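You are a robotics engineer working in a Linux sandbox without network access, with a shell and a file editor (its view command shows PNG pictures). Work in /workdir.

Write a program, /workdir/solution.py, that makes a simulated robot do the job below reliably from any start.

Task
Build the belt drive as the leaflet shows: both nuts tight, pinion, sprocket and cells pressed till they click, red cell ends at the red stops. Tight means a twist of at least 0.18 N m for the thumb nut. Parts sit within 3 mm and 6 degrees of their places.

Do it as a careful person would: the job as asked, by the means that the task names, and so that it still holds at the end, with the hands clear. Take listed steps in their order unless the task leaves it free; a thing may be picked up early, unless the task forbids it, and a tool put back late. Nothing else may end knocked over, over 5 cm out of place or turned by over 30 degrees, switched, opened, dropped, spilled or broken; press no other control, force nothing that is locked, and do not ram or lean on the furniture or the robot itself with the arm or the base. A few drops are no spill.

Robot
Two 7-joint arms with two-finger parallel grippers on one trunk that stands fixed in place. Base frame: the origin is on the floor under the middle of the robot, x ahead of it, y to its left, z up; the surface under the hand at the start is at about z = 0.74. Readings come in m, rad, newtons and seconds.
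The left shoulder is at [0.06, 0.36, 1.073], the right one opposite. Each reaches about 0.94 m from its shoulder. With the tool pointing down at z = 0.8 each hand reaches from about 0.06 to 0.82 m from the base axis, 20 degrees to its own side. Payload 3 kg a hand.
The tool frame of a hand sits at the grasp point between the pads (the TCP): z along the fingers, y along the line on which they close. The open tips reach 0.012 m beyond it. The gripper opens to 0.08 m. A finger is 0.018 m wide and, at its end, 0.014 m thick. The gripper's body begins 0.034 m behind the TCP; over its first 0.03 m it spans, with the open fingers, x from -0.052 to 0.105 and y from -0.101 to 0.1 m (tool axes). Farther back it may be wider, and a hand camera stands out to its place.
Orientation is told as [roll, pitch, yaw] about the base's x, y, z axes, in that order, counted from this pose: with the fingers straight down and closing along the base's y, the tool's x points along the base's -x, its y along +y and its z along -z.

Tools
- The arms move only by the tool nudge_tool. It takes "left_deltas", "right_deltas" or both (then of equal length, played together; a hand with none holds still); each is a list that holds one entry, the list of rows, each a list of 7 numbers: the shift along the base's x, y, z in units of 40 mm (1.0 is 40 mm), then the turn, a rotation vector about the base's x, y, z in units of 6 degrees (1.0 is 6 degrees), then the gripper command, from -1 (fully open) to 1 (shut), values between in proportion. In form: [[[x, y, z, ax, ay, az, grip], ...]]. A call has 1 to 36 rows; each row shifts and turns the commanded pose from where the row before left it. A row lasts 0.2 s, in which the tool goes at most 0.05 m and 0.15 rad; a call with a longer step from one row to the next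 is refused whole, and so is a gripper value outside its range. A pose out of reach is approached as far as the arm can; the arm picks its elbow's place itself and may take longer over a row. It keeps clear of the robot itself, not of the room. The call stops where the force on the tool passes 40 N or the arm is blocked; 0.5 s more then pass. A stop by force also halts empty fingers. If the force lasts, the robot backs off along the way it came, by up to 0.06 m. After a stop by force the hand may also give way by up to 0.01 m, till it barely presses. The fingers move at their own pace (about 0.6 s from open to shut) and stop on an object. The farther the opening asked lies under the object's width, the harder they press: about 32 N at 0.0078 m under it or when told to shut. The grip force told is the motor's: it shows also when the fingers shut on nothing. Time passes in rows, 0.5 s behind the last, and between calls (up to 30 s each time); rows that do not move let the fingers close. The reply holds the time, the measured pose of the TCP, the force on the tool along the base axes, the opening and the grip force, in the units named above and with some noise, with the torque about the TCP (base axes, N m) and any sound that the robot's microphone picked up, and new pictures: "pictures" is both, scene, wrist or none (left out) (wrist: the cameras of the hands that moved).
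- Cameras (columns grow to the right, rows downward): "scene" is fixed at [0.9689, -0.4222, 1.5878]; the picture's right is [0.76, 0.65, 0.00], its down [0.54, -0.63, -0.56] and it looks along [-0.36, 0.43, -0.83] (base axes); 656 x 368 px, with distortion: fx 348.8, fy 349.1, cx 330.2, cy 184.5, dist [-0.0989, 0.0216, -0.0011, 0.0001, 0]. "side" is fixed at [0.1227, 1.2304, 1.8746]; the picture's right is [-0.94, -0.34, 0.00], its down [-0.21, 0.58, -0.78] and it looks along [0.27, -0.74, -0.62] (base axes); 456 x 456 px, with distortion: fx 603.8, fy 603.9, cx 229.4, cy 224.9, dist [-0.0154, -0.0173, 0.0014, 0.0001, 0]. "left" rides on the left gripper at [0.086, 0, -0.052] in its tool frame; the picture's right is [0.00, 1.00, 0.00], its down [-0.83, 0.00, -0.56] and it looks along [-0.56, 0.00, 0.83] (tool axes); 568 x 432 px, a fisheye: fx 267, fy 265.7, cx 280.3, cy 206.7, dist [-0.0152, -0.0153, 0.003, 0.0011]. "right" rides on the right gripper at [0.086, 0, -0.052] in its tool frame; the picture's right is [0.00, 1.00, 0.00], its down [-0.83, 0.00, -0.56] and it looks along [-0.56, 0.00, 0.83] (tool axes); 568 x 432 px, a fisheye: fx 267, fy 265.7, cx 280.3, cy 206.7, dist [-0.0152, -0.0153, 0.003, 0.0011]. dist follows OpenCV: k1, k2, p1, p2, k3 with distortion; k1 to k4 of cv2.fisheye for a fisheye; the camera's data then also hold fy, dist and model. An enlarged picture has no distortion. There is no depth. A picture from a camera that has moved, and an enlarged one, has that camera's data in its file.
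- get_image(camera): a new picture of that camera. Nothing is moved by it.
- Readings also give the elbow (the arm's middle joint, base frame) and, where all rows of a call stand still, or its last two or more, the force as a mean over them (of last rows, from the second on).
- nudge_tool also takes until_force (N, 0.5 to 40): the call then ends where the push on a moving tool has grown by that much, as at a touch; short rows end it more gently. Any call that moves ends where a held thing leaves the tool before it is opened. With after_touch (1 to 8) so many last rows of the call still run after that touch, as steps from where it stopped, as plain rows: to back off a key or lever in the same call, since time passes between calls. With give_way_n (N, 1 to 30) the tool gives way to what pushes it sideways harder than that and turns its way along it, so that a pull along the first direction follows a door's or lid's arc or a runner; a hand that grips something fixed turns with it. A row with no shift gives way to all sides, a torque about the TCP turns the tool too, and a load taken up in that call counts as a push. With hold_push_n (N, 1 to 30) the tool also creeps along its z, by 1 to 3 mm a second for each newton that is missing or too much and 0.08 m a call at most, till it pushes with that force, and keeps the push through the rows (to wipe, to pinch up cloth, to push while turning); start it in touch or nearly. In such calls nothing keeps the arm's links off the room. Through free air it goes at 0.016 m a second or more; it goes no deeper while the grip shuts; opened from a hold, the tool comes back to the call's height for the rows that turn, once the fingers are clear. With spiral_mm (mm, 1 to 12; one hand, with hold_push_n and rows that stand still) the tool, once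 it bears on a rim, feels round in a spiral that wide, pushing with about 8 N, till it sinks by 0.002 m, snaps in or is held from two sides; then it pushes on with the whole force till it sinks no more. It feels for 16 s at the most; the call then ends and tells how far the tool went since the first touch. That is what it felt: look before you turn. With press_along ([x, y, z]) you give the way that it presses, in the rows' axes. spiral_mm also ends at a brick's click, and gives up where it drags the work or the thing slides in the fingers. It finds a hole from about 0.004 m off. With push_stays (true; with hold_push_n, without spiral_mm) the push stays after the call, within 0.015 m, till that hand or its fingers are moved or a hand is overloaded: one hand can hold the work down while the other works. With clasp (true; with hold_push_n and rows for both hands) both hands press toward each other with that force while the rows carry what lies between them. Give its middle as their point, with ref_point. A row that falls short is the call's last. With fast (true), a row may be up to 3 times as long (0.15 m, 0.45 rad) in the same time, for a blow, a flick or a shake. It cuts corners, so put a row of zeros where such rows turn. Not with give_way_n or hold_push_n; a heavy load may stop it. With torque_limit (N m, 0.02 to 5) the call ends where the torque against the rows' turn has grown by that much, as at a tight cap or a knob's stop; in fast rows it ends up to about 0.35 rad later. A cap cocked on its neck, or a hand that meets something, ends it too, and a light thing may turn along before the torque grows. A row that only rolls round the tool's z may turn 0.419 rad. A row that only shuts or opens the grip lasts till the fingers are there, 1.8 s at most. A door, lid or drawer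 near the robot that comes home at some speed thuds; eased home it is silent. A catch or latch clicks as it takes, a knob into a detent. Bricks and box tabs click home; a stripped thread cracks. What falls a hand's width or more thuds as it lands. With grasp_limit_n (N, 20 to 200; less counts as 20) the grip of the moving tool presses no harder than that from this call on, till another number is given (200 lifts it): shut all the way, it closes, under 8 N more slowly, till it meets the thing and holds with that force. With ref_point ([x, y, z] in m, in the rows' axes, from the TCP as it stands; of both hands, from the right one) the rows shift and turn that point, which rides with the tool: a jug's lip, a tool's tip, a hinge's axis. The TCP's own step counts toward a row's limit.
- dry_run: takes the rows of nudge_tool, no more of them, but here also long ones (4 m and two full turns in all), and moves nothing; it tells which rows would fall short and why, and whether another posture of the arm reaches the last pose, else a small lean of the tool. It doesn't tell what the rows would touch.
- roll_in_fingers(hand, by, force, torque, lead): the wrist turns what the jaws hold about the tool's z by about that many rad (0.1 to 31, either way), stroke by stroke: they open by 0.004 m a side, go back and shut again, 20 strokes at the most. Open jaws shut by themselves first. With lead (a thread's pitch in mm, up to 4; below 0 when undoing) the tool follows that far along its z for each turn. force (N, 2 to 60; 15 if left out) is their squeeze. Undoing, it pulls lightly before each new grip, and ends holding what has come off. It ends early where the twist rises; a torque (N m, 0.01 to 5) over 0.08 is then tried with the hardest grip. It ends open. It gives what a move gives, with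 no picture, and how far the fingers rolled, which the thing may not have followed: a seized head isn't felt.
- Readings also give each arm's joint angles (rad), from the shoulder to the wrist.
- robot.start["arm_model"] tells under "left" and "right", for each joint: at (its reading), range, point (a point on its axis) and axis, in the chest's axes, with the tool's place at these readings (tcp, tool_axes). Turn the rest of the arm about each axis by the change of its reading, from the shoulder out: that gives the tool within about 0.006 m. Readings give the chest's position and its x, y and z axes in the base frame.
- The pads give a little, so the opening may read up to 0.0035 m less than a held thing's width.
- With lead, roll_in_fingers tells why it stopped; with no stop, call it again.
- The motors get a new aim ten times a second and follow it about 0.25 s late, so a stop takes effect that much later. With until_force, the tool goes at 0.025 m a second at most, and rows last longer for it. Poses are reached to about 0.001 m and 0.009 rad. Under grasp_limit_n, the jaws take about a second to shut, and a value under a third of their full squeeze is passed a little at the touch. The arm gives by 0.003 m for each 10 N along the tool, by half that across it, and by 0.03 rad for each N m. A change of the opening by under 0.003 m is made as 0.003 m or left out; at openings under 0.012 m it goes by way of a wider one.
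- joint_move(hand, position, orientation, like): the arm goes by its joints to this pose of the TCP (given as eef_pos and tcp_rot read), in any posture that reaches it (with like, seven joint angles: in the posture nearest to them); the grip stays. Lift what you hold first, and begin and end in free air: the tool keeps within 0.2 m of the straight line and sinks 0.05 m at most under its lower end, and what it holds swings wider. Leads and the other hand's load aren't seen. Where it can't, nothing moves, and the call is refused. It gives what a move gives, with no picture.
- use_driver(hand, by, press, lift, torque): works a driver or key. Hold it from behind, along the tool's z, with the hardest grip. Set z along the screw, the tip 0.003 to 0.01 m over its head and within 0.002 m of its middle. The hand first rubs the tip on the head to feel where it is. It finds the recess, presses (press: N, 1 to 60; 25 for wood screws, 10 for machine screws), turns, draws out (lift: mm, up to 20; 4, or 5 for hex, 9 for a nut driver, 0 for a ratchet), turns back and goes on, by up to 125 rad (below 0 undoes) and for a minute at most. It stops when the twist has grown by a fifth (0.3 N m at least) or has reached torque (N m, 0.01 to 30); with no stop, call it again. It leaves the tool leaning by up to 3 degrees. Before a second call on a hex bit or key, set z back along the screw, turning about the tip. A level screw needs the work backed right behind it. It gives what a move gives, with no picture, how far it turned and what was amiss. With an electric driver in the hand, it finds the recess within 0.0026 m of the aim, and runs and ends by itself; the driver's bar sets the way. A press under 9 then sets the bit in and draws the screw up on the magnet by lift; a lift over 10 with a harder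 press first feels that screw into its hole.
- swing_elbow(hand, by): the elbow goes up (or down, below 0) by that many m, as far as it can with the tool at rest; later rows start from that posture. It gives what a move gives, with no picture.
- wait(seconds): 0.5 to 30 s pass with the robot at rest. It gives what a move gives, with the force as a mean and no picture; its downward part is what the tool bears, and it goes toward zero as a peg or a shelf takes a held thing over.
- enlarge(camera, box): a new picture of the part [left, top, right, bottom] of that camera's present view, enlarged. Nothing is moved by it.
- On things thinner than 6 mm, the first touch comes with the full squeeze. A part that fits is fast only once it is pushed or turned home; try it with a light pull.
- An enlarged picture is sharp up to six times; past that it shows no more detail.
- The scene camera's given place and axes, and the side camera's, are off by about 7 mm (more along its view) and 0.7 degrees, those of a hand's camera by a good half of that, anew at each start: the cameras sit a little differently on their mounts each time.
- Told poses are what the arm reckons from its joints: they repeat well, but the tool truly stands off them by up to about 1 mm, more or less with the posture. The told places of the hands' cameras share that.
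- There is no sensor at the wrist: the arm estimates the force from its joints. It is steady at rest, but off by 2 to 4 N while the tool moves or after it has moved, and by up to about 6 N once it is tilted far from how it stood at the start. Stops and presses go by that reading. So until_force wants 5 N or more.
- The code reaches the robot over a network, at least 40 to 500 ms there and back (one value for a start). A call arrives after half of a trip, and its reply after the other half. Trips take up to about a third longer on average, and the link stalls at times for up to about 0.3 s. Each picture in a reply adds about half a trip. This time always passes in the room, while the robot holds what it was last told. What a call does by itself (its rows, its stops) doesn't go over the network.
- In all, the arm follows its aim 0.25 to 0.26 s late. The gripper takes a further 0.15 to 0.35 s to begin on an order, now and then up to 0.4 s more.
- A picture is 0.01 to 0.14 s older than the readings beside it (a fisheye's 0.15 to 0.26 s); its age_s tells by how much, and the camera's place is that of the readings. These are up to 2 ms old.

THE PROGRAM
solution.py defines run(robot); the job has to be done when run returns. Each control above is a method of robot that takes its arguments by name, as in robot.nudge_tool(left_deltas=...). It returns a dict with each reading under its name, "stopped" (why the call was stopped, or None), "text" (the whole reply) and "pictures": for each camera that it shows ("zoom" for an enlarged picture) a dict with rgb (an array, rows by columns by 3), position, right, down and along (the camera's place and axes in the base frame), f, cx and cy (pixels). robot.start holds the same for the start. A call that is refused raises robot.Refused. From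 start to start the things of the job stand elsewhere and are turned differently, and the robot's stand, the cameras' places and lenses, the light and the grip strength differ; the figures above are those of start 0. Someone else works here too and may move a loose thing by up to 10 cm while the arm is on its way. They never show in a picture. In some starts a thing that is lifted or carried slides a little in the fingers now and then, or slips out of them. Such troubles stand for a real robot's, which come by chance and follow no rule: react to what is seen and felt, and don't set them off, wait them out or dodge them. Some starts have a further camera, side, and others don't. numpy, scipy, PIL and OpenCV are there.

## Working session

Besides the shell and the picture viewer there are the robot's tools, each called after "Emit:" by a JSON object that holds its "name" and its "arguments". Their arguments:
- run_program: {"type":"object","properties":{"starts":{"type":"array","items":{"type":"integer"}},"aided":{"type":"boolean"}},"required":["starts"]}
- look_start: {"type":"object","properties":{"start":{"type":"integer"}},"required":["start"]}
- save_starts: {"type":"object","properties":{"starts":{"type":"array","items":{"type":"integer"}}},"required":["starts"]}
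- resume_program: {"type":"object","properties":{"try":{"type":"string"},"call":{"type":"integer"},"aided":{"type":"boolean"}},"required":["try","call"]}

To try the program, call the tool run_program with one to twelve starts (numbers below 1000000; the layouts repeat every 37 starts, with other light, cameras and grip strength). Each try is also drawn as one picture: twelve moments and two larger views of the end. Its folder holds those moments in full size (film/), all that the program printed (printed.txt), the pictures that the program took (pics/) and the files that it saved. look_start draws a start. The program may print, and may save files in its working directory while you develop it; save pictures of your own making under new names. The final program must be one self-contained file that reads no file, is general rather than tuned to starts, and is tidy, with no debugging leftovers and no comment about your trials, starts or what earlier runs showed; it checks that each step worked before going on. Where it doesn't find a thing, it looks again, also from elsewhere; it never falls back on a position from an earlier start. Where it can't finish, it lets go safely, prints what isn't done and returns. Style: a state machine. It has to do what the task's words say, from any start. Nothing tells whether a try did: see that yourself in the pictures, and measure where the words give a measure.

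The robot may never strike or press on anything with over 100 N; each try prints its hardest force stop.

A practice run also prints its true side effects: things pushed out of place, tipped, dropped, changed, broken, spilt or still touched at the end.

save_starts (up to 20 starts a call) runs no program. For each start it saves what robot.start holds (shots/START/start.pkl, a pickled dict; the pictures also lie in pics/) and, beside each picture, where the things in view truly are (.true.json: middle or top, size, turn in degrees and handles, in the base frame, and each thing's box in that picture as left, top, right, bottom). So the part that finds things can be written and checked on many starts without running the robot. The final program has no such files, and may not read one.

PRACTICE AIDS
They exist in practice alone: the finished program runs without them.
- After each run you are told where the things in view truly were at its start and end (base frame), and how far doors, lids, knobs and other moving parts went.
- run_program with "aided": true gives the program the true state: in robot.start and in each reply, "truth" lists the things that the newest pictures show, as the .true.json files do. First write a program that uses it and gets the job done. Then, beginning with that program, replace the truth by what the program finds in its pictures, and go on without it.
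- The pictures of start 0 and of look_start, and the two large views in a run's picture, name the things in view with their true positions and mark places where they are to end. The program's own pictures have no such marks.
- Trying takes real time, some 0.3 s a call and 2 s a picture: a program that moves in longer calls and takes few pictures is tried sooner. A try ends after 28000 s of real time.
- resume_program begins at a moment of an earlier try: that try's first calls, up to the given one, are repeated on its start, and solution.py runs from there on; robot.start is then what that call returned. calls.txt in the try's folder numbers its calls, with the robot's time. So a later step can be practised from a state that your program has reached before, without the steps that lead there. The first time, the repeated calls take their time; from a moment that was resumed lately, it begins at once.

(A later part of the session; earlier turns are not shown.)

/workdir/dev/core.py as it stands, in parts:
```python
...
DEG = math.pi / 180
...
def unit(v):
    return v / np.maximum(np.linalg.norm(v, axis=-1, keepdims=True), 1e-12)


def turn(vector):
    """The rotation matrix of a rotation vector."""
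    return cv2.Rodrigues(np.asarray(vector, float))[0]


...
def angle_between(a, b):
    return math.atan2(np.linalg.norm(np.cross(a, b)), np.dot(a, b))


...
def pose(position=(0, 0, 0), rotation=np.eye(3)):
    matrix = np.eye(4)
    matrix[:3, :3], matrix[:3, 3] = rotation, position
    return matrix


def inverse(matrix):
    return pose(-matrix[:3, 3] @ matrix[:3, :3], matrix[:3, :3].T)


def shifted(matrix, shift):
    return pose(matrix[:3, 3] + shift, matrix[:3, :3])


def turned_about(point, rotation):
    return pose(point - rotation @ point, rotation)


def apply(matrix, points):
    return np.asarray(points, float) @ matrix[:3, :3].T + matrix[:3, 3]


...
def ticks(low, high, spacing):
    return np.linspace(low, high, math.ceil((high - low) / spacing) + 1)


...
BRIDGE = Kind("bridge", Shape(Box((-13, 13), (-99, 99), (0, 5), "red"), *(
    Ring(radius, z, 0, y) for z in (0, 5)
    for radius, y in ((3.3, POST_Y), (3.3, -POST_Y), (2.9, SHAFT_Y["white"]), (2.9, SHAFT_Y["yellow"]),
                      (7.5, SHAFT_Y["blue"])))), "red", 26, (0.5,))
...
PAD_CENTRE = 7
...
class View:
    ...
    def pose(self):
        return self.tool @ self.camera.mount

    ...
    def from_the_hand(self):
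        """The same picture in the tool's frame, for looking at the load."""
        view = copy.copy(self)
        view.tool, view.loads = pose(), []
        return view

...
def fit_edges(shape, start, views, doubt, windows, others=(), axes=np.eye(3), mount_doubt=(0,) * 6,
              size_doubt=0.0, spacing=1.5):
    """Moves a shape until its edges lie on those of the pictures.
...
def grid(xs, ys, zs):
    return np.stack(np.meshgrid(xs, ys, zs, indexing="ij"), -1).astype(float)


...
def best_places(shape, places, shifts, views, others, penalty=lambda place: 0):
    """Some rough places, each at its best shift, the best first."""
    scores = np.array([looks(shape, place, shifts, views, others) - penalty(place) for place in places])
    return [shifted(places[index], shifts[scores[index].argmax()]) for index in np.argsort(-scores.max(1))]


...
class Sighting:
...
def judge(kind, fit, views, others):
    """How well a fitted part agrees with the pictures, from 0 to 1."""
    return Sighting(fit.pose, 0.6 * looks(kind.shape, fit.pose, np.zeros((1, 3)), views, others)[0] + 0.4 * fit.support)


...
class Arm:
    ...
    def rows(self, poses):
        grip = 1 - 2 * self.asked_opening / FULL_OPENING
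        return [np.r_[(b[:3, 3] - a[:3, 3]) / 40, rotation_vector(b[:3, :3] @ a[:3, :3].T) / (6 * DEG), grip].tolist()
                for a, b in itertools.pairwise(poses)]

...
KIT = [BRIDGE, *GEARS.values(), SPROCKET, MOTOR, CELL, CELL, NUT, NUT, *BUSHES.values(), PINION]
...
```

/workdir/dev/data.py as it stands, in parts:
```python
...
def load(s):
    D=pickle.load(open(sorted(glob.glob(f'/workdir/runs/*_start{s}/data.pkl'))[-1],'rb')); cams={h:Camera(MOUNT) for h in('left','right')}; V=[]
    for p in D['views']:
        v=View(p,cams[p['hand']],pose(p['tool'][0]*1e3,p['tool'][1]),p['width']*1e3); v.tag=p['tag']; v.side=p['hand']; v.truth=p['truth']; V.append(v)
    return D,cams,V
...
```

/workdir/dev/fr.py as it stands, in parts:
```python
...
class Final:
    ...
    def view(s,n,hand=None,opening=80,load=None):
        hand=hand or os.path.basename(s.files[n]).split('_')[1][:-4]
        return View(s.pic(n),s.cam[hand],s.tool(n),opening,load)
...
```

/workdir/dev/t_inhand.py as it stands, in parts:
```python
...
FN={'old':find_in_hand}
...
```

```bash
cd /workdir; cat src/70_*; cat dev/fr.py dev/t_253.py dev/inhand_new.py dev/t_inhand.py dev/t_inhand2.py
```

```text
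# --------------------------------------------------------------------- the state machine

# Places of the left hand, as x and y from what it looks at, height, pitch and yaw in degrees.
SURVEY = [(-200, 200, 960, 0, 0), (-80, 340, 960, 0, 0), (60, 320, 950, 12, 0), (70, 150, 950, 12, 0),
          (-90, 100, 970, 0, 0)]
CALIBRATION = [(-90, 100, 970, 0, 0), (20, 60, 900, 0, -75), (-10, 0, 880, -20, 0), (20, 0, 920, 22, 0),
               (20, -60, 900, 0, 75)]
SECOND_SURVEY = [(-280, 60, 930, 0, 0), (-200, 330, 930, 0, 30), (20, 380, 930, 0, -40), (110, 230, 900, 25, 0),
                 (90, 40, 910, 25, 0), (-20, 60, 920, 0, -70), (-40, 0, 900, -15, 0)]
NEAR_BY = [(-40, 0, 930, 0, 0), (30, 80, 900, 12, 0), (30, -80, 900, 12, 0)]
OVER_THE_DRIVE = [(-30, 70, 920, 0, 0), (40, 40, 920, 15, 0), (20, 30, 920, 0, -70)]
FAULTS = (Trouble, ArithmeticError, LookupError, ValueError, cv2.error)
MOST_ATTEMPTS = 20
NUT_PITCH, TIGHT_TWIST = 1.0, 0.19
SEAT_PLAY = 5  # The plate may shift in its frame; a part beside its pin or holder is much farther off.


class Job:
    """Each state is a method that gives the next one."""

    def __init__(self, robot):
        self.link = Link(robot)
        self.arms = [Arm(self.link, name) for name in ("left", "right")]
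        self.bench = self.pilot = None
        self.steps = list(STEPS)
        self.start_step()

    def start_step(self):
        self.attempts, self.searches, self.spoiled = 0, 0, []
        self.plan, self.last_seen, self.clicks_before = Plan(), None, self.link.clicks
        self.was_level, self.seat, self.target, self.lift = True, None, None, 0.0
        self.inserted, self.turned, self.tight, self.second_tries = False, 0.0, False, 0

    @property
    def step(self):
        return self.steps[0]

    @property
    def arm(self):
        return self.plan.arm

    @property
    def clicked(self):
        return self.link.clicks > self.clicks_before

    def run(self, state):
        while state:
            try:
                state = state()
            except FAULTS as trouble:
                print(f"Trouble in '{state.__name__}': {trouble}.")
                state = None if state == self.finish else self.again(self.recover)

    def again(self, state):
        """Counts a further attempt at the present step."""
        self.attempts += 1
        return state if self.attempts <= MOST_ATTEMPTS else self.finish

    # Finding things

    def find_plate(self):
        for place in ((560, 170, 1020), (620, 230, 1100), (470, 200, 1080)):
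            views = []
            for arm in self.arms:
                arm.move(vantage(arm, (0, 0), *place, 0, 0))
                views.append(arm.look())
            plate = rough_plate(views)
            if plate is not None:
                self.bench = Bench(plate)
                self.pilot = Pilot(self.arms, self.bench)
                return self.survey
        print("The work board is not to be seen.")
        return self.finish

    def survey(self):
        """Calibrates both cameras on the plate, and finds the furniture and the parts."""
        bench, plates, views = self.bench, [], {}
        for arm in self.arms:
            origin = bench.plate[:3, 3]
            views[arm] = self.pilot.views_round(arm, origin, SURVEY)
            vantages = [arm.within_reach(vantage(arm, origin, *place)) for place in CALIBRATION]
            close_ups = self.pilot.close_views(arm, vantages, apply(bench.plate, PLATE.points))
            fit = calibrate(arm.camera, bench.plate, close_ups)
            bench.plate = fit.pose
            bench.learn_colour(arm.camera, views[arm])
            plates.append(fit.pose)
        difference = inverse(plates[0]) @ plates[1]
        if np.linalg.norm(difference[:3, 3]) > 4:
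            raise Trouble("the two cameras disagree about the plate")
        bench.plate = plates[0] @ pose(difference[:3, 3] / 2, turn(rotation_vector(difference[:3, :3]) / 2))
        bench.find_furniture([view for arm in self.arms for view in views[arm][1:3]])
        bench.find_parts([view for arm in self.arms for view in views[arm]])
        bench.surveyed = True
        return self.choose_part

    def search_for_part(self):
        """Takes the next of the ways to look for a missing part."""
        ways = [self.look_near_by, self.look_on_seat, *[self.look_all_over, self.look_on_top] * 2, self.look_all_over]
        self.searches += 1
        if self.searches > len(ways):
            print(f"The {self.step.kind.name} is not to be found.")
            return self.finish
        return ways[self.searches - 1]

    def look_near_by(self):
        if self.last_seen is not None:
            self.bench.find_parts(self.pilot.views_round(self.arm, self.last_seen, NEAR_BY), on_plate=True)
        return self.choose_part

    def look_on_seat(self):
        return self.search_for_part if self.seat is None else self.verify

    def look_all_over(self):
        bench, views = self.bench, self.views_of_both(SURVEY if self.searches == 5 else SECOND_SURVEY)
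        bench.parts = [part for part in bench.parts if part.fitted]
        bench.find_parts(views, on_plate=True)
        return self.choose_part

    def look_on_top(self):
        self.bench.find_on_top(self.step.kind, self.views_of_both(OVER_THE_DRIVE))
        return self.choose_part

    def views_of_both(self, places):
        return [view for arm in self.arms for view in self.pilot.views_round(arm, self.bench.plate[:3, 3], places)]

    def lose(self, part):
        self.last_seen = part.middle
        if part in self.bench.parts:
            self.bench.parts.remove(part)
        return self.search_for_part

    # Picking up

    def choose_part(self):
        if not self.steps:
            return self.finish
        parts = [part for part in self.bench.parts if part.kind is self.step.kind and not part.fitted]
        if not parts:
            return self.search_for_part
        plans = [plan_pick(self.arms, self.bench, part, self.step, self.spoiled) for part in parts]
        self.plan = min(plans, key=lambda plan: plan.cost)
        if self.plan.arm is None:
            self.plan.arm = min(self.arms, key=lambda arm: np.linalg.norm(arm.shoulder - self.plan.part.middle))
        return self.inspect

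    def inspect(self):
        """Measures the part from just above its grasp, and plans anew."""
        arm, part, earlier = self.arm, self.plan.part, self.plan
        arm.asked_opening = FULL_OPENING
        pairs = self.pilot.crossed_vantages(arm, part)
        if earlier.pick is not None:
            pairs = self.pilot.parallel_vantages(arm, backed_off(earlier.pick, 30)) + pairs
        sighting = self.bench.find_again(part, self.pilot.clearest_views(arm, pairs, part))
        if not convincing(part.kind, sighting):
            print(f"The {part.kind.name} is no longer where it was.")
            self.bench.refuted.append(part)
            return self.lose(part)
        self.bench.put_down(part, sighting.pose)
        self.searches, self.inserted = 0, False
        plan = plan_pick([arm], self.bench, part, self.step, self.spoiled)
        if plan.cost > earlier.cost + 4:
            return self.again(self.choose_part)
        if plan.cost > PUSHING_COST + 5:
            push = plan_push(self.arms, self.bench, part, self.step, self.spoiled)
            plan = push if push.cost < plan.cost else plan
        if plan.arm is None:
            print(f"There seems to be no way to take the {part.kind.name}.")
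            return self.again(self.lose(part))
        self.plan = plan
        if plan.push is not None:
            return self.push_out
        if earlier.pick is None or near(plan.pick, earlier.pick, 30, 30 * DEG):
            return self.pick_up
        return self.again(self.inspect)

    def push_out(self):
        """Pushes a cramped part to where the fingers have room round it."""
        arm, part, start = self.arm, self.plan.part, self.plan.pick
        self.spoiled.append(pushing_frame(part, self.plan.push))
        arm.set_fingers(max(1, self.plan.grasp.width))
        if not self.pilot.approach(arm, shifted(start, 8 * Z), start):
            arm.feel_towards(shifted(start, self.plan.push), pace=3)
        part.pose = shifted(part.pose, (arm.pose[:3, 3] - start[:3, 3]) * (0.8, 0.8, 0))
        arm.move(shifted(arm.pose, 6 * Z - 3 * unit(self.plan.push)), pace=5)
        return self.again(self.lose(part))

    def pick_up(self):
        arm, part, grasp, pick = self.arm, self.plan.part, self.plan.grasp, self.plan.pick
        arm.set_fingers(grasp.opening)
        touched = self.pilot.approach(arm, backed_off(pick), pick)
        if touched and arm.miss(pick) > 3:
            raise Trouble(f"the hand touched something on its way to the {part.kind.name}")
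        if not touched and arm.miss(pick) > 0.8:
            arm.feel_towards(pick)
        arm.set_fingers(0)
        if not grasp.fits(arm.opening):
            raise Trouble(f"the fingers closed to {arm.opening:.1f} mm on the {part.kind.name}")
        miss = (inverse(arm.pose) @ pick)[:3, 3] * (1, 0, 1)
        if not arm.lift(12):
            raise Trouble(f"the {part.kind.name} does not lift")
        self.bench.parts.remove(part)
        arm.load = Part(part.shape, shifted(inverse(grasp.tool), miss), part.kind)
        self.was_level = not grasp.skew and min(abs(abs(part.pose[2, 2]) - level) for level in (0, 1)) < 1e-6
        return self.aim

    def held_grasp(self):
        """The grasp as it now is."""
        grasp, load = self.plan.grasp, self.arm.load
        if not grasp.fits(self.arm.opening):
            raise Trouble(f"the {load.kind.name} has left the fingers")
        lean = angle_between(load.pose[:3, 2], -Z) / DEG if math.isfinite(grasp.lean) else math.inf
        return Grasp(inverse(load.pose), grasp.width, lean)

    def set_down(self):
        """Puts the part on a free spot, to take it anew."""
        arm, grasp, relief = self.arm, self.held_grasp(), self.bench.relief()
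        spots = free_spots(arm, self.bench, relief)
        for slant in (0, 15, -15, 35, -35):
            choice = choose_stage(arm, relief, arm.load.kind, spots, grasp, slant * DEG)
            if choice.tool is not None:
                break
        else:
            raise Trouble(f"there is no way to set the {arm.load.kind.name} down")
        if not self.pilot.approach(arm, shifted(choice.tool, 6 * Z)):
            arm.feel_towards(shifted(choice.tool, (choice.lift - 1) * Z), pace=1.5)
        part = Part(arm.load.shape, arm.pose @ arm.load.pose, arm.load.kind)
        self.let_go()
        part.pose = turned_about(part.middle, swing(part.pose[:3, 2], level_axis(part.pose))) @ part.pose
        part.pose = shifted(part.pose, (self.bench.floor(part.middle) - part.points[:, 2].min()) * Z)
        self.bench.parts.append(part)
        return self.again(self.choose_part)

    def let_go(self):
        """Opens the fingers a little and backs off."""
        arm = self.arm
        arm.load = None
        arm.set_fingers(max(arm.opening, self.plan.grasp.width + SPARE_OPENING))
        arm.move(backed_off(arm.pose), pace=8)

    # Fitting

    def aim(self):
        """Measures the part in the hand, and its seat from just above it."""
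        arm, step, bench, load = self.arm, self.step, self.bench, self.arm.load
        seat = bench.plate @ step.seat
        choice = choose_seat(arm, self.bench.relief(), step, seat, self.held_grasp())
        if choice.tool is None:
            return self.set_down
        self.seat, self.target = seat, choice.tool
        around = apply(seat, step.kind.shape.points)
        around = np.vstack([around + offset for offset in (step.guide * Z, 25 * X, -25 * X, 25 * Y, -25 * Y)])
        views, close_ups = [], []
        for place in self.pilot.parallel_vantages(arm, shifted(choice.tool, (step.guide - step.rest + 12) * Z))[0]:
            views += self.pilot.close_views(arm, [place], around)
            close_ups.append(arm.look_closely(apply(arm.pose, load.points), border=8))
        load.pose = find_in_hand(load.kind, load.pose, close_ups, self.was_level).pose
        choice = choose_seat(arm, self.bench.relief(), step, seat, self.held_grasp())
        if choice.tool is None:
            return self.set_down
        self.seat = bench.measure_seat(step, views)
        self.target, self.lift = self.seat @ inverse(seat) @ choice.tool, choice.lift
        return self.insert

    def insert(self):
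        """Threads the part on, feeling round for the way in if it stops short."""
        arm, step = self.arm, self.step
        entry, goal = shifted(self.target, (step.guide - step.rest + 4) * Z), shifted(self.target, self.lift * Z)
        self.clicks_before = self.link.clicks
        if not self.pilot.approach(arm, entry):
            arm.move(entry, tolerance=0.3, pace=5)
            threaded = shifted(entry, -min(9, entry[2, 3] - goal[2, 3]) * Z)
            if not arm.feel_towards(threaded, pace=1.2):
                arm.feel_towards(shifted(goal, -0.7 * Z), pace=3)
        self.held_grasp()
        if arm.pose[2, 3] > goal[2, 3] + 2.5:
            arm.push_down(10, spiral_mm=3)
        if arm.pose[2, 3] > goal[2, 3] + 4 and not self.clicked and arm.lift(entry[2, 3] - arm.pose[2, 3] + 3):
            raise Trouble(f"the {step.kind.name} does not go on")
        self.inserted = True
        return self.tighten if step.kind is NUT else self.release

    def release(self):
        if self.step.carrier and not self.clicked:
            self.arm.push_down(20)
        self.let_go()
        return self.press if self.step.clicks and not self.clicked else self.verify

    def press(self):
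        """Presses the part home with the fingertips."""
        arm, part = self.arm, Thing(self.step.kind.shape, shifted(self.seat, self.step.rest * Z))
        top = np.array([*part.middle[:2], part.points[:, 2].max()])
        tools = pose(top + (12 - self.step.rest) * Z, self.bench.plate[:3, :3]) @ SPINS @ pose(rotation=POINTING_DOWN)
        if self.step.kind is CELL:
            tools = tools[::len(tools) // 2]
        choice = choose(arm, self.bench.relief(), tools, Grasp(None, 0, 0))
        if choice.tool is None:
            raise Trouble(f"there is no way to press the {self.step.kind.name}")
        touch = shifted(choice.tool, self.step.rest * Z)
        self.pilot.travel(arm, self.pilot.hover(arm, shifted(arm.pose, 15 * Z)))
        arm.set_fingers(4)
        self.pilot.approach(arm, shifted(touch, 12 * Z), shifted(touch, 2 * Z))
        for force in (20, 28):
            if not self.clicked:
                arm.push_down(force)
        arm.move(shifted(arm.pose, 20 * Z), pace=8)
        return self.verify

    def tighten(self):
        """Runs the nut down its stud, turns it on as hard as the pads can, and tries its twist."""
        arm, home = self.arm, shifted(self.target, -(self.step.rest + 1) * Z)
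        for _ in range(4):
            turned, stop = arm.roll(15, NUT_PITCH, torque=0.27)
            self.turned += turned
            left = max(0, self.step.rest - self.turned / math.tau * NUT_PITCH)
            upright = swing(arm.pose[:3, 2], home[:3, 2]) @ arm.pose[:3, :3]
            arm.move(pose(home[:3, 3] + left * Z, upright), tolerance=0.8, pace=5)
            if stop:
                break
        if "nothing" not in stop:
            arm.roll(2, NUT_PITCH, torque=0.4, force=60)
            self.tight = "torque asked for" in arm.roll(1, NUT_PITCH, torque=TIGHT_TWIST, force=60)[1]
        self.let_go()
        return self.verify

    def regrip(self):
        """Goes back to a nut that is on its stud but not yet tight."""
        self.arm.set_fingers(NUT.width + SPARE_OPENING)
        if self.pilot.approach(self.arm, shifted(self.target, 20 * Z), self.target):
            raise Trouble("the hand touched something on its way to the nut")
        return self.tighten

    def verify(self):
        """Checks in pictures that the part sits on its seat."""
        arm, step = self.arm, self.step
        self.pilot.travel(arm, self.pilot.hover(arm, shifted(arm.pose, 12 * Z)))
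        arm.asked_opening = FULL_OPENING
        part = Part(step.kind.shape, self.bench.plate @ step.seat, step.kind)
        views = self.pilot.clearest_views(arm, self.pilot.crossed_vantages(arm, part), part)
        sighting = self.bench.find_on_seat(step, self.seat, views)
        miss = apply(sighting.pose, part.shape.middle) - apply(self.seat, part.shape.middle)
        seen = confirming(step.kind, sighting) if self.inserted else convincing(step.kind, sighting)
        lean = angle_between(sighting.pose[:3, 2], self.seat[:3, 2])
        in_line = seen and math.hypot(*miss[:2]) < SEAT_PLAY and lean < 5 * DEG
        loose = not self.tight if step.kind is NUT else step.clicks and not self.clicked
        if in_line and (loose and self.second_tries < 3 or step.kind is NUT and miss[2] > 2.5):
            self.second_tries += 1
            return self.again(self.regrip if step.kind is NUT else self.press)
        if in_line and miss[2] < 2.5:
            print(f"{'Done, but not felt to be fast' if loose else 'Done'}: {step.title}.")
            part.fitted = True
            self.bench.parts.append(part)
            self.steps.pop(0)
            self.start_step()
            return self.choose_part
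        print(f"The {step.kind.name} is not on its seat.")
        if not convincing(step.kind, sighting):
            return self.again(self.lose(part))
        self.bench.put_down(part, sighting.pose)
        return self.again(self.choose_part)

    # When things go wrong

    def recover(self):
        """Gets the hand clear, and goes on with what it holds or else looks for the part."""
        if self.bench is None or not self.bench.surveyed:
            self.park_both()
            return self.find_plate
        arm = self.arm
        if arm is None:
            return self.choose_part
        if arm.load and self.plan.grasp.fits(arm.opening):
            if arm.lift(self.pilot.hover(arm, shifted(arm.pose, 10 * Z))[2, 3] - arm.pose[2, 3]):
                return self.aim if self.attempts % 3 else self.set_down
            if self.seat is not None:
                self.let_go()
                return self.verify
        if arm.load:
            lost = Thing(arm.load.shape, arm.pose @ arm.load.pose)
            self.let_go()
            return self.lose(lost)
        if self.plan.pick is not None:
            self.spoiled.append(self.plan.pick)
            self.let_go()
        self.pilot.park(arm)
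        return self.choose_part

    def finish(self):
        """Lets go of anything still held, takes the hands away, and tells what is left undone."""
        for step in self.steps:
            print(f"Not done: {step.title}.")
        if self.arm and self.arm.load:
            with contextlib.suppress(*FAULTS):
                self.set_down()
        if self.arm and self.arm.load:
            self.arm.feel_towards(shifted(self.arm.pose, (self.bench.table - self.arm.pose[2, 3]) * Z))
            self.let_go()
        self.park_both()
        return None

    def park_both(self):
        for arm in self.arms if self.pilot else ():
            with contextlib.suppress(Trouble):
                self.pilot.park(arm)


def run(robot):
    job = Job(robot)
    job.run(job.find_plate)
"""views of a try of the final build, rebuilt from its saved pictures"""
import glob,json,os,pickle
from replay import *
np.set_printoptions(precision=2,suppress=True,linewidth=160)
MOUNT=Run('027_start222').job(0).arms[0].camera.mount.copy()
class Final:
    def __init__(s,run):
        s.dir='/workdir/runs/'+run
        s.files={int(os.path.basename(f).split('_')[0]):f for f in glob.glob(s.dir+'/pics/*.png') if not os.path.basename(f).startswith('000')}
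        s.nums=sorted(s.files)
        s.cam={h:Camera(MOUNT.copy(),guess_board_colour(s.pic(n))) for h,n in(('left',1),('right',2))}
        try: s.cam,s.plate,s.furniture,s.parts=pickle.load(open(f'/tmp/fr_{run}.pkl','rb'))
        except Exception:
            s.survey(); pickle.dump((s.cam,s.plate,s.furniture,s.parts),open(f'/tmp/fr_{run}.pkl','wb'))
    def pic(s,n):
        p=json.load(open(s.files[n][:-4]+'.json')); p['rgb']=cv2.imread(s.files[n])[:,:,::-1].copy(); return p
    def tool(s,n):
        p=json.load(open(s.files[n][:-4]+'.json')); axes=np.transpose([p[a] for a in('right','down','along')])
        return pose(1000*np.array(p['position']),Rotation.from_matrix(axes).as_matrix())@inverse(MOUNT)
    def view(s,n,hand=None,opening=80,load=None):
        hand=hand or os.path.basename(s.files[n]).split('_')[1][:-4]
        return View(s.pic(n),s.cam[hand],s.tool(n),opening,load)
    def survey(s):
        n=s.nums[2:]; b=Bench(rough_plate([s.view(k) for k in n[:2]])); views={}; plates=[]
        for h,part in(('left',n[2:12]),('right',n[12:22])):
            views[h]=[s.view(k) for k in part[:5]]
            fit=calibrate(s.cam[h],b.plate,[s.view(k,h) for k in part[5:]]); b.plate=fit.pose; b.learn_colour(s.cam[h],views[h]); plates.append(fit.pose)
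        d=inverse(plates[0])@plates[1]; b.plate=plates[0]@pose(d[:3,3]/2,turn(rotation_vector(d[:3,:3])/2))
        b.find_furniture([v for h in views for v in views[h][1:3]]); b.find_parts([v for h in views for v in views[h]])
        s.plate=b.plate; s.furniture=[(('LEAFLET' if t.shape is LEAFLET else 'BASKET'),t.pose) for t in b.furniture]
        s.parts=[(KIT.index(p.kind),p.pose) for p in b.parts]
    def bench(s,done):
        b=Bench(s.plate); b.furniture=[Thing(globals()[n],p) for n,p in s.furniture]; b.parts=[Part(KIT[k].shape,p,KIT[k]) for k,p in s.parts]; b.surveyed=True
        for st in STEPS[:done]:
            p=next(p for p in b.parts if p.kind is st.kind and not p.fitted); p.pose=b.plate@st.seat; p.fitted=True
        return b
if __name__=='__main__':
    for r in('028_start253','028_start234','028_start255'):
        f=Final(r); print(r,f.plate[:3,3],len(f.parts),[(n,p[:3,3]) for n,p in f.furniture])
    f=Final('028_start253')
    for n in f.nums:
        if 280<n<400: t=f.tool(n); print(n,os.path.basename(f.files[n]),t[:3,3],t[:3,2])
def dd(a,b,kind=None):
    m=kind.shape.middle if kind else np.zeros(3)
    return 'd%s ang %.1f'%(F_(apply(b,m)-apply(a,m)),angle_between(a[:3,2],b[:3,2])/DEG)
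from fr import *
import core
f=Final('028_start253'); kind=BUSHES['white']
b=f.bench(4); part=next(p for p in b.parts if p.kind is kind)
s=b.find_again(part,[f.view(n,'left') for n in(282,285)]); print(s.score,s.pose[:3,3],s.pose[:3,2])
g=next(iter([g for g in standing_grasps(kind,True) if g.lean==0 and g.cost==0]))
exp0=inverse(g.tool)
def cands(kind,expected,views):
    angles = np.arange(-50, 51, 10) * DEG * min(1, 25 / kind.shape.reach)
    places = [turned_about(PAD_CENTRE * Z, turn(Y * angle)) @ expected for angle in angles]
    shifts = grid(ticks(-9, 9, 1.5), [0], ticks(-6, 15, 1.5)).reshape(-1, 3)
    angle = min(0.15, 3 / kind.shape.reach)
    fits = [fit_edges(kind.shape, start, views, (2, 0.5, 2, 0.01, angle, 0.01), (2, 1.5, 1, 0.6, 0.6)) for start in best_places(kind.shape, places, shifts, views, ())[:3]]
    return [(judge(kind,fit,views,()),fit.support) for fit in fits]
for op in(10,11,12):
  for dx,dz in((0,0),(.7,0),(-.7,0),(0,.7),(0,-.7),(.7,.7)):
    exp=shifted(exp0,(dx,0,dz))
    views=[f.view(n,'left',op).from_the_hand() for n in (300,305)]
    fit=fit_edges(kind.shape,exp,views,(0.3,0.5,0.3,0.004,0.004,0.004),(1.5,1,.6,.6),size_doubt=.02)
    kept=judge(kind,fit,views,()); print(op,dx,dz,'kept %.2f sup %.2f'%(kept.score,fit.support),dd(exp0,fit.pose,kind),' | '.join('%.2f sup %.2f %s'%(c.score,su,dd(exp0,c.pose,kind)) for c,su in cands(kind,exp,views)))

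import sys,pickle,time,importlib
from fr import *
import core
cv2.setNumThreads(1)
D=pickle.load(open('/tmp/inhand.pkl','rb'))
def views_of(c):
    cam=Camera(*c['cam']); return [View({**p,'rgb':cv2.imdecode(p['rgb'],1)},cam,c['tool'],op) for p,op in c['views']]
def err(c,P):
    kind=KIT[c['kind']]; W=c['tool']@P; t=c['truth']
    if not t: return np.nan,np.nan
    d=apply(W,kind.shape.middle)-1e3*np.array(t['centre'])
    tilt=math.degrees(math.acos(min(1,abs(W[2,2]))))
    tt=min(t['tilt'],180-t['tilt'])
    if kind is CELL: tilt=90-tilt; tt=min(tt,abs(90-tt))
    return np.linalg.norm(d),abs(tilt-tt)
def one(a):
    i,fn,noise=a; c=D[i]; kind=KIT[c['kind']]; rng=np.random.default_rng(i); vs=views_of(c); out=[]
    for s in noise:
        e=shifted(c['exp'],s*rng.uniform(-1,1,3)*(1,0.5,1)); t=time.time()
        r=FN[fn](kind,e,vs,c['level']); out.append((r.pose,r.score,time.time()-t))
    return out
FN={'old':find_in_hand}
exec(open('inhand_new.py').read())
if __name__=='__main__':
    import multiprocessing as mp
    fn=sys.argv[1]; sel=sys.argv[2] if len(sys.argv)>2 else ''
    ids=[i for i,c in enumerate(D) if sel in KIT[c['kind']].name]
    with mp.Pool(2) as p: res=p.map(one,[(i,fn,(0,1.3)) for i in ids],chunksize=4)
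    pickle.dump(dict(zip(ids,res)),open(f'/tmp/inhand_{fn}_{sel}.pkl','wb'))
    E=np.array([[err(D[i],o[0]) for o in r] for i,r in zip(ids,res)])
    for name in sorted({KIT[D[i]['kind']].name for i in ids}):
        m=np.array([KIT[D[i]['kind']].name==name for i in ids]); e=E[m]
        print('%-12s n%3d'%(name,m.sum()),'dist med',np.nanmedian(e[:,:,0],0),'max',np.nanmax(e[:,:,0],0),'ang>4:',(e[:,:,1]>4).sum(0),'t %.2f'%np.mean([r[0][2] for r,k in zip(res,m) if k]))
    for i,r,e in zip(ids,res,E):
        c=D[i]; kind=KIT[c['kind']]
        if np.nanmax(np.r_[e[:,0],0])>3 or np.nanmax(np.r_[e[:,1],0])>4: print(i,c['run'],c['n'],kind.name,'lvl',c['level'],'true tilt',c['truth']['tilt'],' | '.join('%.2f %s err %.1f/%.0f'%(o[1],dd(c['exp'],o[0],kind),*x) for o,x in zip(r,e)))
from t_inhand import *
res=pickle.load(open(f'/tmp/inhand_{sys.argv[1]}_.pkl','rb'))
rows={}
for i,c in enumerate(D):
    if not c['truth'] or '185' in c['run']: continue
    kind=KIT[c['kind']]; t=apply(inverse(c['tool']),1e3*np.array(c['truth']['centre']))
    e=t-apply(c['exp'],kind.shape.middle); r=t-apply(res[i][0][0],kind.shape.middle); r2=t-apply(res[i][1][0],kind.shape.middle)
    if np.linalg.norm(e)>3: print(i,kind.name,'true move',F_(e),'gravity',F_(c['tool'][2,:3]*-1),'tilt',c['truth']['tilt'],'est err',F_(r),dd(c['exp'],res[i][0][0],kind))
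    else: rows.setdefault(kind.name,[]).append(np.r_[e,r,r2])
for k,v in rows.items(): v=np.array(v); print('%-12s'%k,'exp',F_(v.mean(0)[:3]),F_(v.std(0)[:3]),'est',F_(v.mean(0)[3:6]),F_(v.std(0)[3:6]),'noisy sd',F_(v.std(0)[6:]))
```

```bash
cd /workdir/dev; ls /tmp/inhand* ; cat > inhand_new.py <<'EOF'
def find_in_hand_new(kind, expected, views, sure_of_lean):
    """Where a part sits between the pads: about where it was taken, unless it has slid or turned."""
    def merit(found):
        slide = np.linalg.norm(apply(found.pose, kind.shape.middle) - middle)
        return found.score - 0.02 * min(slide, 3) - 0.3 * angle_between(found.pose[:3, 2], expected[:3, 2])

    def fitted(start, slide, lean, windows, size_doubt=0.0):
        doubt = (slide, 0.5, slide, 0.004, lean, 0.004)
        return judge(kind, fit_edges(kind.shape, start, views, doubt, windows, size_doubt=size_doubt), views, ())

    views, middle = [view.from_the_hand() for view in views], apply(expected, kind.shape.middle)
    lean, across = 0.004 if sure_of_lean else 0.04, unit(np.cross(Y, middle - views[0].eye))
    found = [fitted(shifted(expected, aside * across), 0.3, lean, (1.5, 1, 0.6, 0.6), 0.02 * (kind is not BRIDGE))
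             for aside in (0, -1.2, 1.2)]
    angles = np.arange(-50, 51, 10) * DEG * min(1, 25 / kind.shape.reach)
    places = [turned_about(PAD_CENTRE * Z, turn(Y * angle)) @ expected for angle in angles]
    shifts, windows = grid(ticks(-9, 9, 1.5), [0], ticks(-6, 15, 1.5)).reshape(-1, 3), (2, 1.5, 1, 0.6, 0.6)
    found += [fitted(start, 2, lean, windows) for start in (expected, *best_places(kind.shape, [expected], shifts, views, ()))]
    found += [fitted(start, 2, min(0.15, 3 / kind.shape.reach), windows)
              for start in best_places(kind.shape, places, shifts, views, ())[:4]]
    return max(found, key=merit)
FN['new']=find_in_hand_new
EOF
cat > t_inhand3.py <<'EOF'
from t_inhand import *
import multiprocessing as mp
if __name__=='__main__':
    fn=sys.argv[1]
    if len(sys.argv)<3:
        with mp.Pool(2) as p: res=p.map(one,[(i,fn,(0,1.3)) for i in range(len(D))],chunksize=4)
        pickle.dump(dict(enumerate(res)),open(f'/tmp/inhand_{fn}_.pkl','wb'))
    res=pickle.load(open(f'/tmp/inhand_{fn}_.pkl','rb')); rows={}; big=[]
    for i,c in enumerate(D):
        if not c['truth'] or '185' in c['run']: continue
        kind=KIT[c['kind']]; m=kind.shape.middle; t=apply(inverse(c['tool']),1e3*np.array(c['truth']['centre']))
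        e=t-apply(c['exp'],m); r=[t-apply(o[0],m) for o in res[i]]; a=[angle_between(o[0][:3,2],c['exp'][:3,2])/DEG for o in res[i]]
        if np.linalg.norm(e)>3: print(i,kind.name,'slid',F_(e),'err',F_(r[0]),F_(r[1]),'ang %.0f %.0f'%tuple(a))
        else:
            rows.setdefault(kind.name,[]).append(np.r_[r[0],r[1],a])
            if max(np.linalg.norm(r,axis=1))>3.2 or (max(a)>4 and c['level']): big.append('%d %s %s %s a%.0f/%.0f'%(i,kind.name,F_(r[0]),F_(r[1]),*a))
    for k,v in rows.items(): v=np.array(v); print('%-12s'%k,'bias',F_(v.mean(0)[:3]),'sd',F_(v.std(0)[:3]),'noisy sd',F_(v.std(0)[3:6]),'ang>3:',(v[:,6:]>3).sum(0))
    print(len(big),'big'); print('\n'.join(big[:25])); print('time',np.mean([r[0][2] for r in res.values()]))
EOF
export OMP_NUM_THREADS=1; python3 t_inhand3.py old x; time python3 t_inhand3.py new
```

```text
/tmp/inhand.pkl
/tmp/inhand_old_.pkl
15 cell slid (5.7,0.3,-2.7) err (-2.9,-0.3,-7.3) (-2.9,-0.4,-7.3) ang 21 21
31 cell slid (2.8,-0.1,-2.8) err (3.7,-0.2,-1.4) (3.2,-0.3,-1.1) ang 0 0
37 white gear slid (0.7,-1.3,-2.9) err (1.3,-1.4,-2.1) (0.9,-1.4,-1.8) ang 0 0
43 thumb nut slid (1.0,-0.4,5.7) err (6.5,-0.5,-3.7) (5.1,-0.5,-2.7) ang 2 1
46 cell slid (3.4,-1.1,-0.5) err (2.7,-1.1,-1.4) (2.3,-1.4,-0.4) ang 1 3
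76 cell slid (-0.4,1.0,2.9) err (-1.1,0.8,1.9) (-1.7,0.8,2.3) ang 0 0
85 yellow gear slid (-1.6,0.6,2.6) err (-1.7,1.0,2.5) (-1.3,1.0,2.3) ang 0 0
106 cell slid (9.5,-0.2,1.3) err (-0.5,-0.2,-1.7) (-0.2,-0.3,0.8) ang 12 1
190 yellow gear slid (-1.9,-0.1,5.4) err (-1.8,-0.3,1.2) (-1.9,-0.3,1.2) ang 4 4
217 white gear slid (-2.2,-0.1,5.1) err (-3.4,-0.4,1.6) (-3.4,-0.4,1.6) ang 6 6
219 yellow gear slid (-2.1,-0.7,5.2) err (-2.2,-0.9,0.9) (-2.0,-0.9,0.8) ang 4 4
269 motor slid (0.9,0.8,3.2) err (0.5,1.0,2.7) (-0.6,0.9,1.5) ang 0 1
272 yellow bush slid (3.6,-0.5,-0.3) err (3.3,-0.2,-0.7) (3.5,-0.2,-1.1) ang 0 1
282 cell slid (7.8,-0.2,-0.8) err (1.2,-0.5,-1.3) (1.2,-0.5,-1.3) ang 0 0
317 yellow gear slid (-1.4,-0.5,5.3) err (3.1,-0.5,-1.9) (3.2,-0.5,-1.9) ang 1 2
331 yellow gear slid (-1.4,-0.2,5.5) err (0.4,-0.4,-0.1) (-2.1,-0.5,1.3) ang 1 4
373 yellow gear slid (-1.2,1.1,5.2) err (-0.5,1.3,0.3) (2.1,1.1,-1.4) ang 2 0
387 yellow gear slid (-0.7,-0.5,5.2) err (0.1,-0.7,0.2) (-0.4,-0.8,0.5) ang 3 3
401 yellow gear slid (-0.8,0.9,4.0) err (-0.7,0.5,4.3) (-1.9,0.3,3.7) ang 0 0
442 white gear slid (-0.6,-0.3,5.3) err (-1.7,-0.5,1.4) (-1.6,-0.5,1.4) ang 5 5
cell         bias (0.7,-0.1,0.4) sd (0.7,0.5,0.5) noisy sd (0.9,0.5,0.7) ang>3: [4 6]
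motor        bias (0.5,-0.3,-0.1) sd (0.4,0.5,0.4) noisy sd (0.8,0.5,0.7) ang>3: [0 0]
pinion       bias (0.3,-0.2,0.4) sd (0.6,0.4,0.5) noisy sd (1.4,0.4,0.8) ang>3: [0 2]
white bush   bias (0.9,-0.1,0.1) sd (1.0,0.5,0.6) noisy sd (1.1,0.5,0.7) ang>3: [0 0]
yellow bush  bias (0.3,-0.2,0.2) sd (0.9,0.4,0.6) noisy sd (1.1,0.4,0.8) ang>3: [0 0]
blue bush    bias (0.3,-0.3,0.4) sd (0.5,0.5,0.5) noisy sd (1.0,0.5,0.8) ang>3: [0 0]
white gear   bias (-0.8,-0.0,0.8) sd (1.4,0.5,0.9) noisy sd (1.3,0.5,0.8) ang>3: [6 6]
yellow gear  bias (-0.8,-0.1,0.9) sd (0.7,0.7,0.6) noisy sd (1.0,0.7,0.7) ang>3: [2 3]
blue gear    bias (0.3,-0.1,0.5) sd (0.5,0.5,0.5) noisy sd (0.8,0.5,0.7) ang>3: [1 4]
bridge       bias (0.1,-0.2,0.4) sd (0.5,0.4,0.5) noisy sd (0.6,0.4,0.5) ang>3: [0 0]
thumb nut    bias (-0.1,-0.2,0.5) sd (0.5,0.5,0.4) noisy sd (0.8,0.5,0.7) ang>3: [0 0]
sprocket     bias (0.3,0.0,0.2) sd (0.7,0.6,0.5) noisy sd (0.9,0.6,0.7) ang>3: [1 1]
9 big
67 white gear (-2.5,0.1,2.3) (-2.3,0.1,2.2) a4/4
112 cell (2.3,0.6,0.1) (3.2,0.6,-0.5) a1/1
142 pinion (0.5,-0.5,0.2) (3.9,-0.4,-1.8) a0/6
170 pinion (0.8,0.7,0.5) (4.9,0.7,-2.0) a0/3
218 white gear (-3.8,-0.7,2.9) (1.4,-0.6,-0.8) a21/18
288 white gear (-3.1,0.7,1.2) (-3.6,0.7,1.5) a2/2
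358 white gear (-2.7,-0.1,2.1) (-1.2,-0.0,1.3) a4/0
374 blue gear (0.0,0.5,-0.1) (0.6,0.5,-1.0) a0/6
436 cell (0.3,-0.7,-0.0) (0.4,-0.7,-0.2) a1/4
time 0.22639297203162834
15 cell slid (5.7,0.3,-2.7) err (0.1,-0.4,-0.3) (-0.0,-0.4,-0.3) ang 3 3
31 cell slid (2.8,-0.1,-2.8) err (3.7,-0.2,-1.4) (3.2,-0.3,-1.1) ang 0 0
37 white gear slid (0.7,-1.3,-2.9) err (0.9,-1.4,-1.8) (0.9,-1.4,-1.8) ang 0 0
43 thumb nut slid (1.0,-0.4,5.7) err (6.1,-0.5,-3.5) (5.9,-0.5,-3.3) ang 2 2
46 cell slid (3.4,-1.1,-0.5) err (2.7,-1.1,-1.4) (2.0,-1.1,-0.9) ang 1 1
76 cell slid (-0.4,1.0,2.9) err (-1.1,0.8,1.9) (-1.7,0.8,2.3) ang 0 0
85 yellow gear slid (-1.6,0.6,2.6) err (-1.7,1.0,2.5) (-1.3,1.0,2.3) ang 0 0
106 cell slid (9.5,-0.2,1.3) err (0.5,-0.3,0.3) (-0.3,-0.3,0.8) ang 0 1
190 yellow gear slid (-1.9,-0.1,5.4) err (-1.8,-0.3,1.2) (-1.9,-0.3,1.2) ang 4 4
217 white gear slid (-2.2,-0.1,5.1) err (-3.6,-0.4,1.8) (-3.8,-0.4,2.5) ang 6 0
219 yellow gear slid (-2.1,-0.7,5.2) err (-2.2,-1.0,0.9) (-4.4,-0.9,3.0) ang 4 0
269 motor slid (0.9,0.8,3.2) err (-0.1,0.9,1.8) (-0.7,0.9,1.4) ang 0 1
272 yellow bush slid (3.6,-0.5,-0.3) err (3.3,-0.2,-0.7) (3.6,-0.2,-1.0) ang 0 0
282 cell slid (7.8,-0.2,-0.8) err (1.2,-0.5,-1.3) (1.2,-0.5,-1.3) ang 0 0
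317 yellow gear slid (-1.4,-0.5,5.3) err (2.3,-0.5,-1.4) (2.2,-0.5,-1.3) ang 0 0
331 yellow gear slid (-1.4,-0.2,5.5) err (0.2,-0.4,0.0) (-1.5,-0.5,1.0) ang 1 3
373 yellow gear slid (-1.2,1.1,5.2) err (-0.7,1.3,0.4) (-1.6,1.3,1.0) ang 2 4
387 yellow gear slid (-0.7,-0.5,5.2) err (0.3,-0.8,0.0) (-0.6,-0.8,0.6) ang 3 4
401 yellow gear slid (-0.8,0.9,4.0) err (-0.3,0.3,4.7) (-2.8,0.2,2.5) ang 0 0
442 white gear slid (-0.6,-0.3,5.3) err (-1.8,-0.6,1.5) (-1.7,-0.6,1.4) ang 5 5
cell         bias (0.7,-0.1,0.4) sd (0.7,0.5,0.5) noisy sd (1.0,0.5,0.8) ang>3: [6 7]
motor        bias (0.6,-0.3,-0.1) sd (0.4,0.5,0.4) noisy sd (0.7,0.5,0.6) ang>3: [0 0]
pinion       bias (0.3,-0.2,0.4) sd (0.6,0.4,0.5) noisy sd (1.6,0.4,0.9) ang>3: [0 0]
white bush   bias (0.9,-0.1,0.1) sd (0.9,0.5,0.7) noisy sd (1.0,0.5,0.7) ang>3: [0 0]
yellow bush  bias (0.7,-0.2,-0.1) sd (1.1,0.4,0.6) noisy sd (1.2,0.4,0.8) ang>3: [0 0]
blue bush    bias (0.4,-0.3,0.3) sd (0.7,0.5,0.6) noisy sd (0.9,0.5,0.8) ang>3: [0 0]
white gear   bias (-1.0,-0.0,0.9) sd (1.2,0.5,0.9) noisy sd (1.3,0.5,0.8) ang>3: [8 7]
yellow gear  bias (-0.9,-0.1,0.9) sd (0.9,0.7,0.7) noisy sd (0.9,0.7,0.7) ang>3: [6 6]
blue gear    bias (0.2,-0.1,0.4) sd (0.6,0.5,0.6) noisy sd (0.8,0.5,0.8) ang>3: [8 5]
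bridge       bias (0.1,-0.2,0.4) sd (0.5,0.4,0.5) noisy sd (0.5,0.4,0.5) ang>3: [0 0]
thumb nut    bias (-0.1,-0.2,0.5) sd (0.5,0.5,0.4) noisy sd (0.8,0.5,0.6) ang>3: [0 0]
sprocket     bias (0.3,0.0,0.2) sd (0.7,0.6,0.5) noisy sd (0.9,0.6,0.7) ang>3: [1 1]
16 big
16 cell (3.1,-0.8,0.6) (2.0,-0.9,1.4) a0/0
21 yellow bush (3.1,0.1,-1.2) (3.1,0.1,-1.2) a2/2
24 yellow gear (-2.1,-0.8,1.4) (-1.8,-0.8,1.2) a4/4
48 pinion (-0.0,-0.7,1.6) (5.1,-0.7,-1.9) a0/0
53 yellow gear (-0.8,-0.8,1.2) (-0.8,-0.8,1.2) a4/4
67 white gear (-2.1,0.2,2.1) (-2.4,0.2,2.2) a4/4
98 white gear (1.8,0.6,-1.3) (2.9,0.6,-1.6) a0/3
108 pinion (0.2,-1.1,-0.2) (4.2,-1.0,-3.0) a0/0
112 cell (1.9,0.6,0.4) (3.2,0.6,-0.5) a1/1
170 pinion (0.8,0.7,0.5) (3.6,0.7,-1.3) a0/0
218 white gear (-3.8,-0.7,2.9) (1.0,-0.7,-0.6) a21/18
262 blue gear (-0.1,0.7,0.5) (-0.3,0.7,1.2) a4/0
288 white gear (-3.2,0.8,1.2) (-3.0,0.9,1.1) a2/1
310 cell (0.8,-0.4,1.3) (3.3,-0.4,-0.6) a3/3
358 white gear (-2.7,-0.1,2.1) (-2.6,-0.0,2.0) a4/4
374 blue gear (0.6,0.5,-0.8) (0.6,0.4,-1.1) a4/6
time 0.32693490405319575
real	2m33.281s
user	5m1.543s
sys	0m0.539s
```

```bash
cd /workdir/dev; cat > inhand_new.py <<'EOF'
def find_in_hand_new(kind, expected, views, sure_of_lean):
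    """Where a part sits between the pads: about where it was taken, unless it has slid or turned."""
    def fitted(start, doubt, handicap, **options):
        found = judge(kind, fit_edges(kind.shape, start, views, doubt, (1.5, 1.5, 1, 0.6, 0.6), **options), views, ())
        return Sighting(found.pose, found.score - handicap - 0.2 * angle_between(found.pose[:3, 2], expected[:3, 2]))

    views = [view.from_the_hand() for view in views]
    lean, size_doubt = 0.004 if sure_of_lean else 0.04, 0.02 * (kind is not BRIDGE)
    across = unit(np.cross(Y, apply(expected, kind.shape.middle) - views[0].eye))
    found = [fitted(shifted(expected, aside * across), (0.3, 0.5, 0.3, 0.004, lean, 0.004), 0.03 * abs(aside), size_doubt=size_doubt)
             for aside in (0, -1.2, 1.2)]
    axes = turn(Y * math.atan2(expected[0, 2], expected[2, 2]))
    start = best_places(kind.shape, [expected], np.outer(ticks(-14, 14, 1), axes[:, 2]), views, ())[0]
    found.append(fitted(start, (0.4, 0.5, 2, 0.004, lean, 0.004), 0.04, size_doubt=size_doubt, axes=axes))
    angles = np.arange(-50, 51, 10) * DEG * min(1, 25 / kind.shape.reach)
    places = [turned_about(PAD_CENTRE * Z, turn(Y * angle)) @ expected for angle in angles]
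    shifts = grid(ticks(-9, 9, 1.5), [0], ticks(-6, 15, 1.5)).reshape(-1, 3)
    doubt = (2, 0.5, 2, 0.01, min(0.15, 3 / kind.shape.reach), 0.01)
    found += [fitted(start, doubt, 0.12) for start in best_places(kind.shape, places, shifts, views, ())[:4]]
    return max(found, key=lambda sighting: sighting.score)
FN['new']=find_in_hand_new
EOF
export OMP_NUM_THREADS=1; time python3 t_inhand3.py new
```

```text
15 cell slid (5.7,0.3,-2.7) err (0.6,-0.4,-0.7) (-2.9,0.0,-7.0) ang 3 20
31 cell slid (2.8,-0.1,-2.8) err (3.7,-0.3,-1.4) (3.2,-0.3,-1.1) ang 0 0
37 white gear slid (0.7,-1.3,-2.9) err (1.3,-1.4,-2.1) (0.9,-1.4,-1.8) ang 0 0
43 thumb nut slid (1.0,-0.4,5.7) err (1.0,-0.3,0.1) (0.1,-0.3,0.7) ang 0 0
46 cell slid (3.4,-1.1,-0.5) err (2.7,-1.1,-1.4) (2.0,-1.1,-0.9) ang 1 1
76 cell slid (-0.4,1.0,2.9) err (-1.1,0.8,1.8) (-1.7,0.8,2.3) ang 0 0
85 yellow gear slid (-1.6,0.6,2.6) err (-1.7,1.0,2.5) (-1.3,1.0,2.3) ang 0 0
106 cell slid (9.5,-0.2,1.3) err (-1.1,-0.4,1.4) (-2.2,-0.4,2.3) ang 1 1
190 yellow gear slid (-1.9,-0.1,5.4) err (-1.9,-0.4,1.7) (-3.5,-0.4,2.8) ang 0 0
217 white gear slid (-2.2,-0.1,5.1) err (-2.2,-0.4,1.2) (-3.8,-0.4,2.5) ang 0 0
219 yellow gear slid (-2.1,-0.7,5.2) err (-2.1,-0.9,1.1) (-4.4,-0.9,3.0) ang 0 0
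269 motor slid (0.9,0.8,3.2) err (-0.5,0.9,1.2) (-0.7,0.9,1.4) ang 1 1
272 yellow bush slid (3.6,-0.5,-0.3) err (3.3,-0.2,-0.7) (3.5,-0.2,-1.1) ang 0 1
282 cell slid (7.8,-0.2,-0.8) err (0.5,-0.4,-0.8) (1.3,-0.5,-1.4) ang 0 0
317 yellow gear slid (-1.4,-0.5,5.3) err (-1.4,-0.5,1.4) (-2.2,-0.5,2.1) ang 0 0
331 yellow gear slid (-1.4,-0.2,5.5) err (-1.4,-0.5,1.1) (-0.9,-0.5,0.7) ang 0 0
373 yellow gear slid (-1.2,1.1,5.2) err (-1.2,1.3,1.0) (-0.2,1.3,0.1) ang 0 0
387 yellow gear slid (-0.7,-0.5,5.2) err (-0.8,-0.9,1.0) (-1.6,-0.9,1.7) ang 0 0
401 yellow gear slid (-0.8,0.9,4.0) err (-0.7,0.5,4.3) (-2.8,0.2,2.5) ang 0 0
442 white gear slid (-0.6,-0.3,5.3) err (-0.6,-0.7,1.2) (0.0,-0.7,0.7) ang 0 0
cell         bias (0.7,-0.1,0.4) sd (0.7,0.5,0.5) noisy sd (0.9,0.5,0.7) ang>3: [4 4]
motor        bias (0.5,-0.3,-0.1) sd (0.4,0.5,0.4) noisy sd (0.6,0.5,0.6) ang>3: [0 0]
pinion       bias (0.3,-0.2,0.4) sd (0.6,0.4,0.5) noisy sd (1.0,0.4,0.6) ang>3: [0 0]
white bush   bias (0.5,-0.1,0.4) sd (0.7,0.5,0.5) noisy sd (0.9,0.5,0.6) ang>3: [0 0]
yellow bush  bias (0.2,-0.2,0.3) sd (0.7,0.4,0.4) noisy sd (1.0,0.4,0.7) ang>3: [0 0]
blue bush    bias (0.3,-0.3,0.4) sd (0.5,0.5,0.5) noisy sd (0.7,0.5,0.7) ang>3: [0 0]
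white gear   bias (-0.7,-0.0,0.8) sd (1.2,0.5,0.8) noisy sd (1.2,0.5,0.7) ang>3: [4 3]
yellow gear  bias (-0.7,-0.1,0.8) sd (0.8,0.7,0.6) noisy sd (1.0,0.7,0.7) ang>3: [1 1]
blue gear    bias (0.2,-0.1,0.4) sd (0.5,0.5,0.5) noisy sd (0.8,0.5,0.7) ang>3: [2 3]
bridge       bias (0.1,-0.2,0.4) sd (0.5,0.4,0.5) noisy sd (0.6,0.4,0.5) ang>3: [0 0]
thumb nut    bias (-0.1,-0.2,0.5) sd (0.5,0.5,0.4) noisy sd (0.8,0.5,0.7) ang>3: [0 0]
sprocket     bias (0.3,0.0,0.2) sd (0.7,0.6,0.5) noisy sd (0.9,0.6,0.7) ang>3: [1 1]
3 big
112 cell (2.3,0.6,0.1) (3.2,0.6,-0.5) a1/1
218 white gear (-3.8,-0.7,2.9) (-1.6,-0.6,1.8) a21/0
288 white gear (-2.3,0.8,0.7) (-2.9,0.8,1.2) a0/0
time 0.33299911305404895
real	2m36.447s
user	5m7.949s
sys	0m0.609s
```

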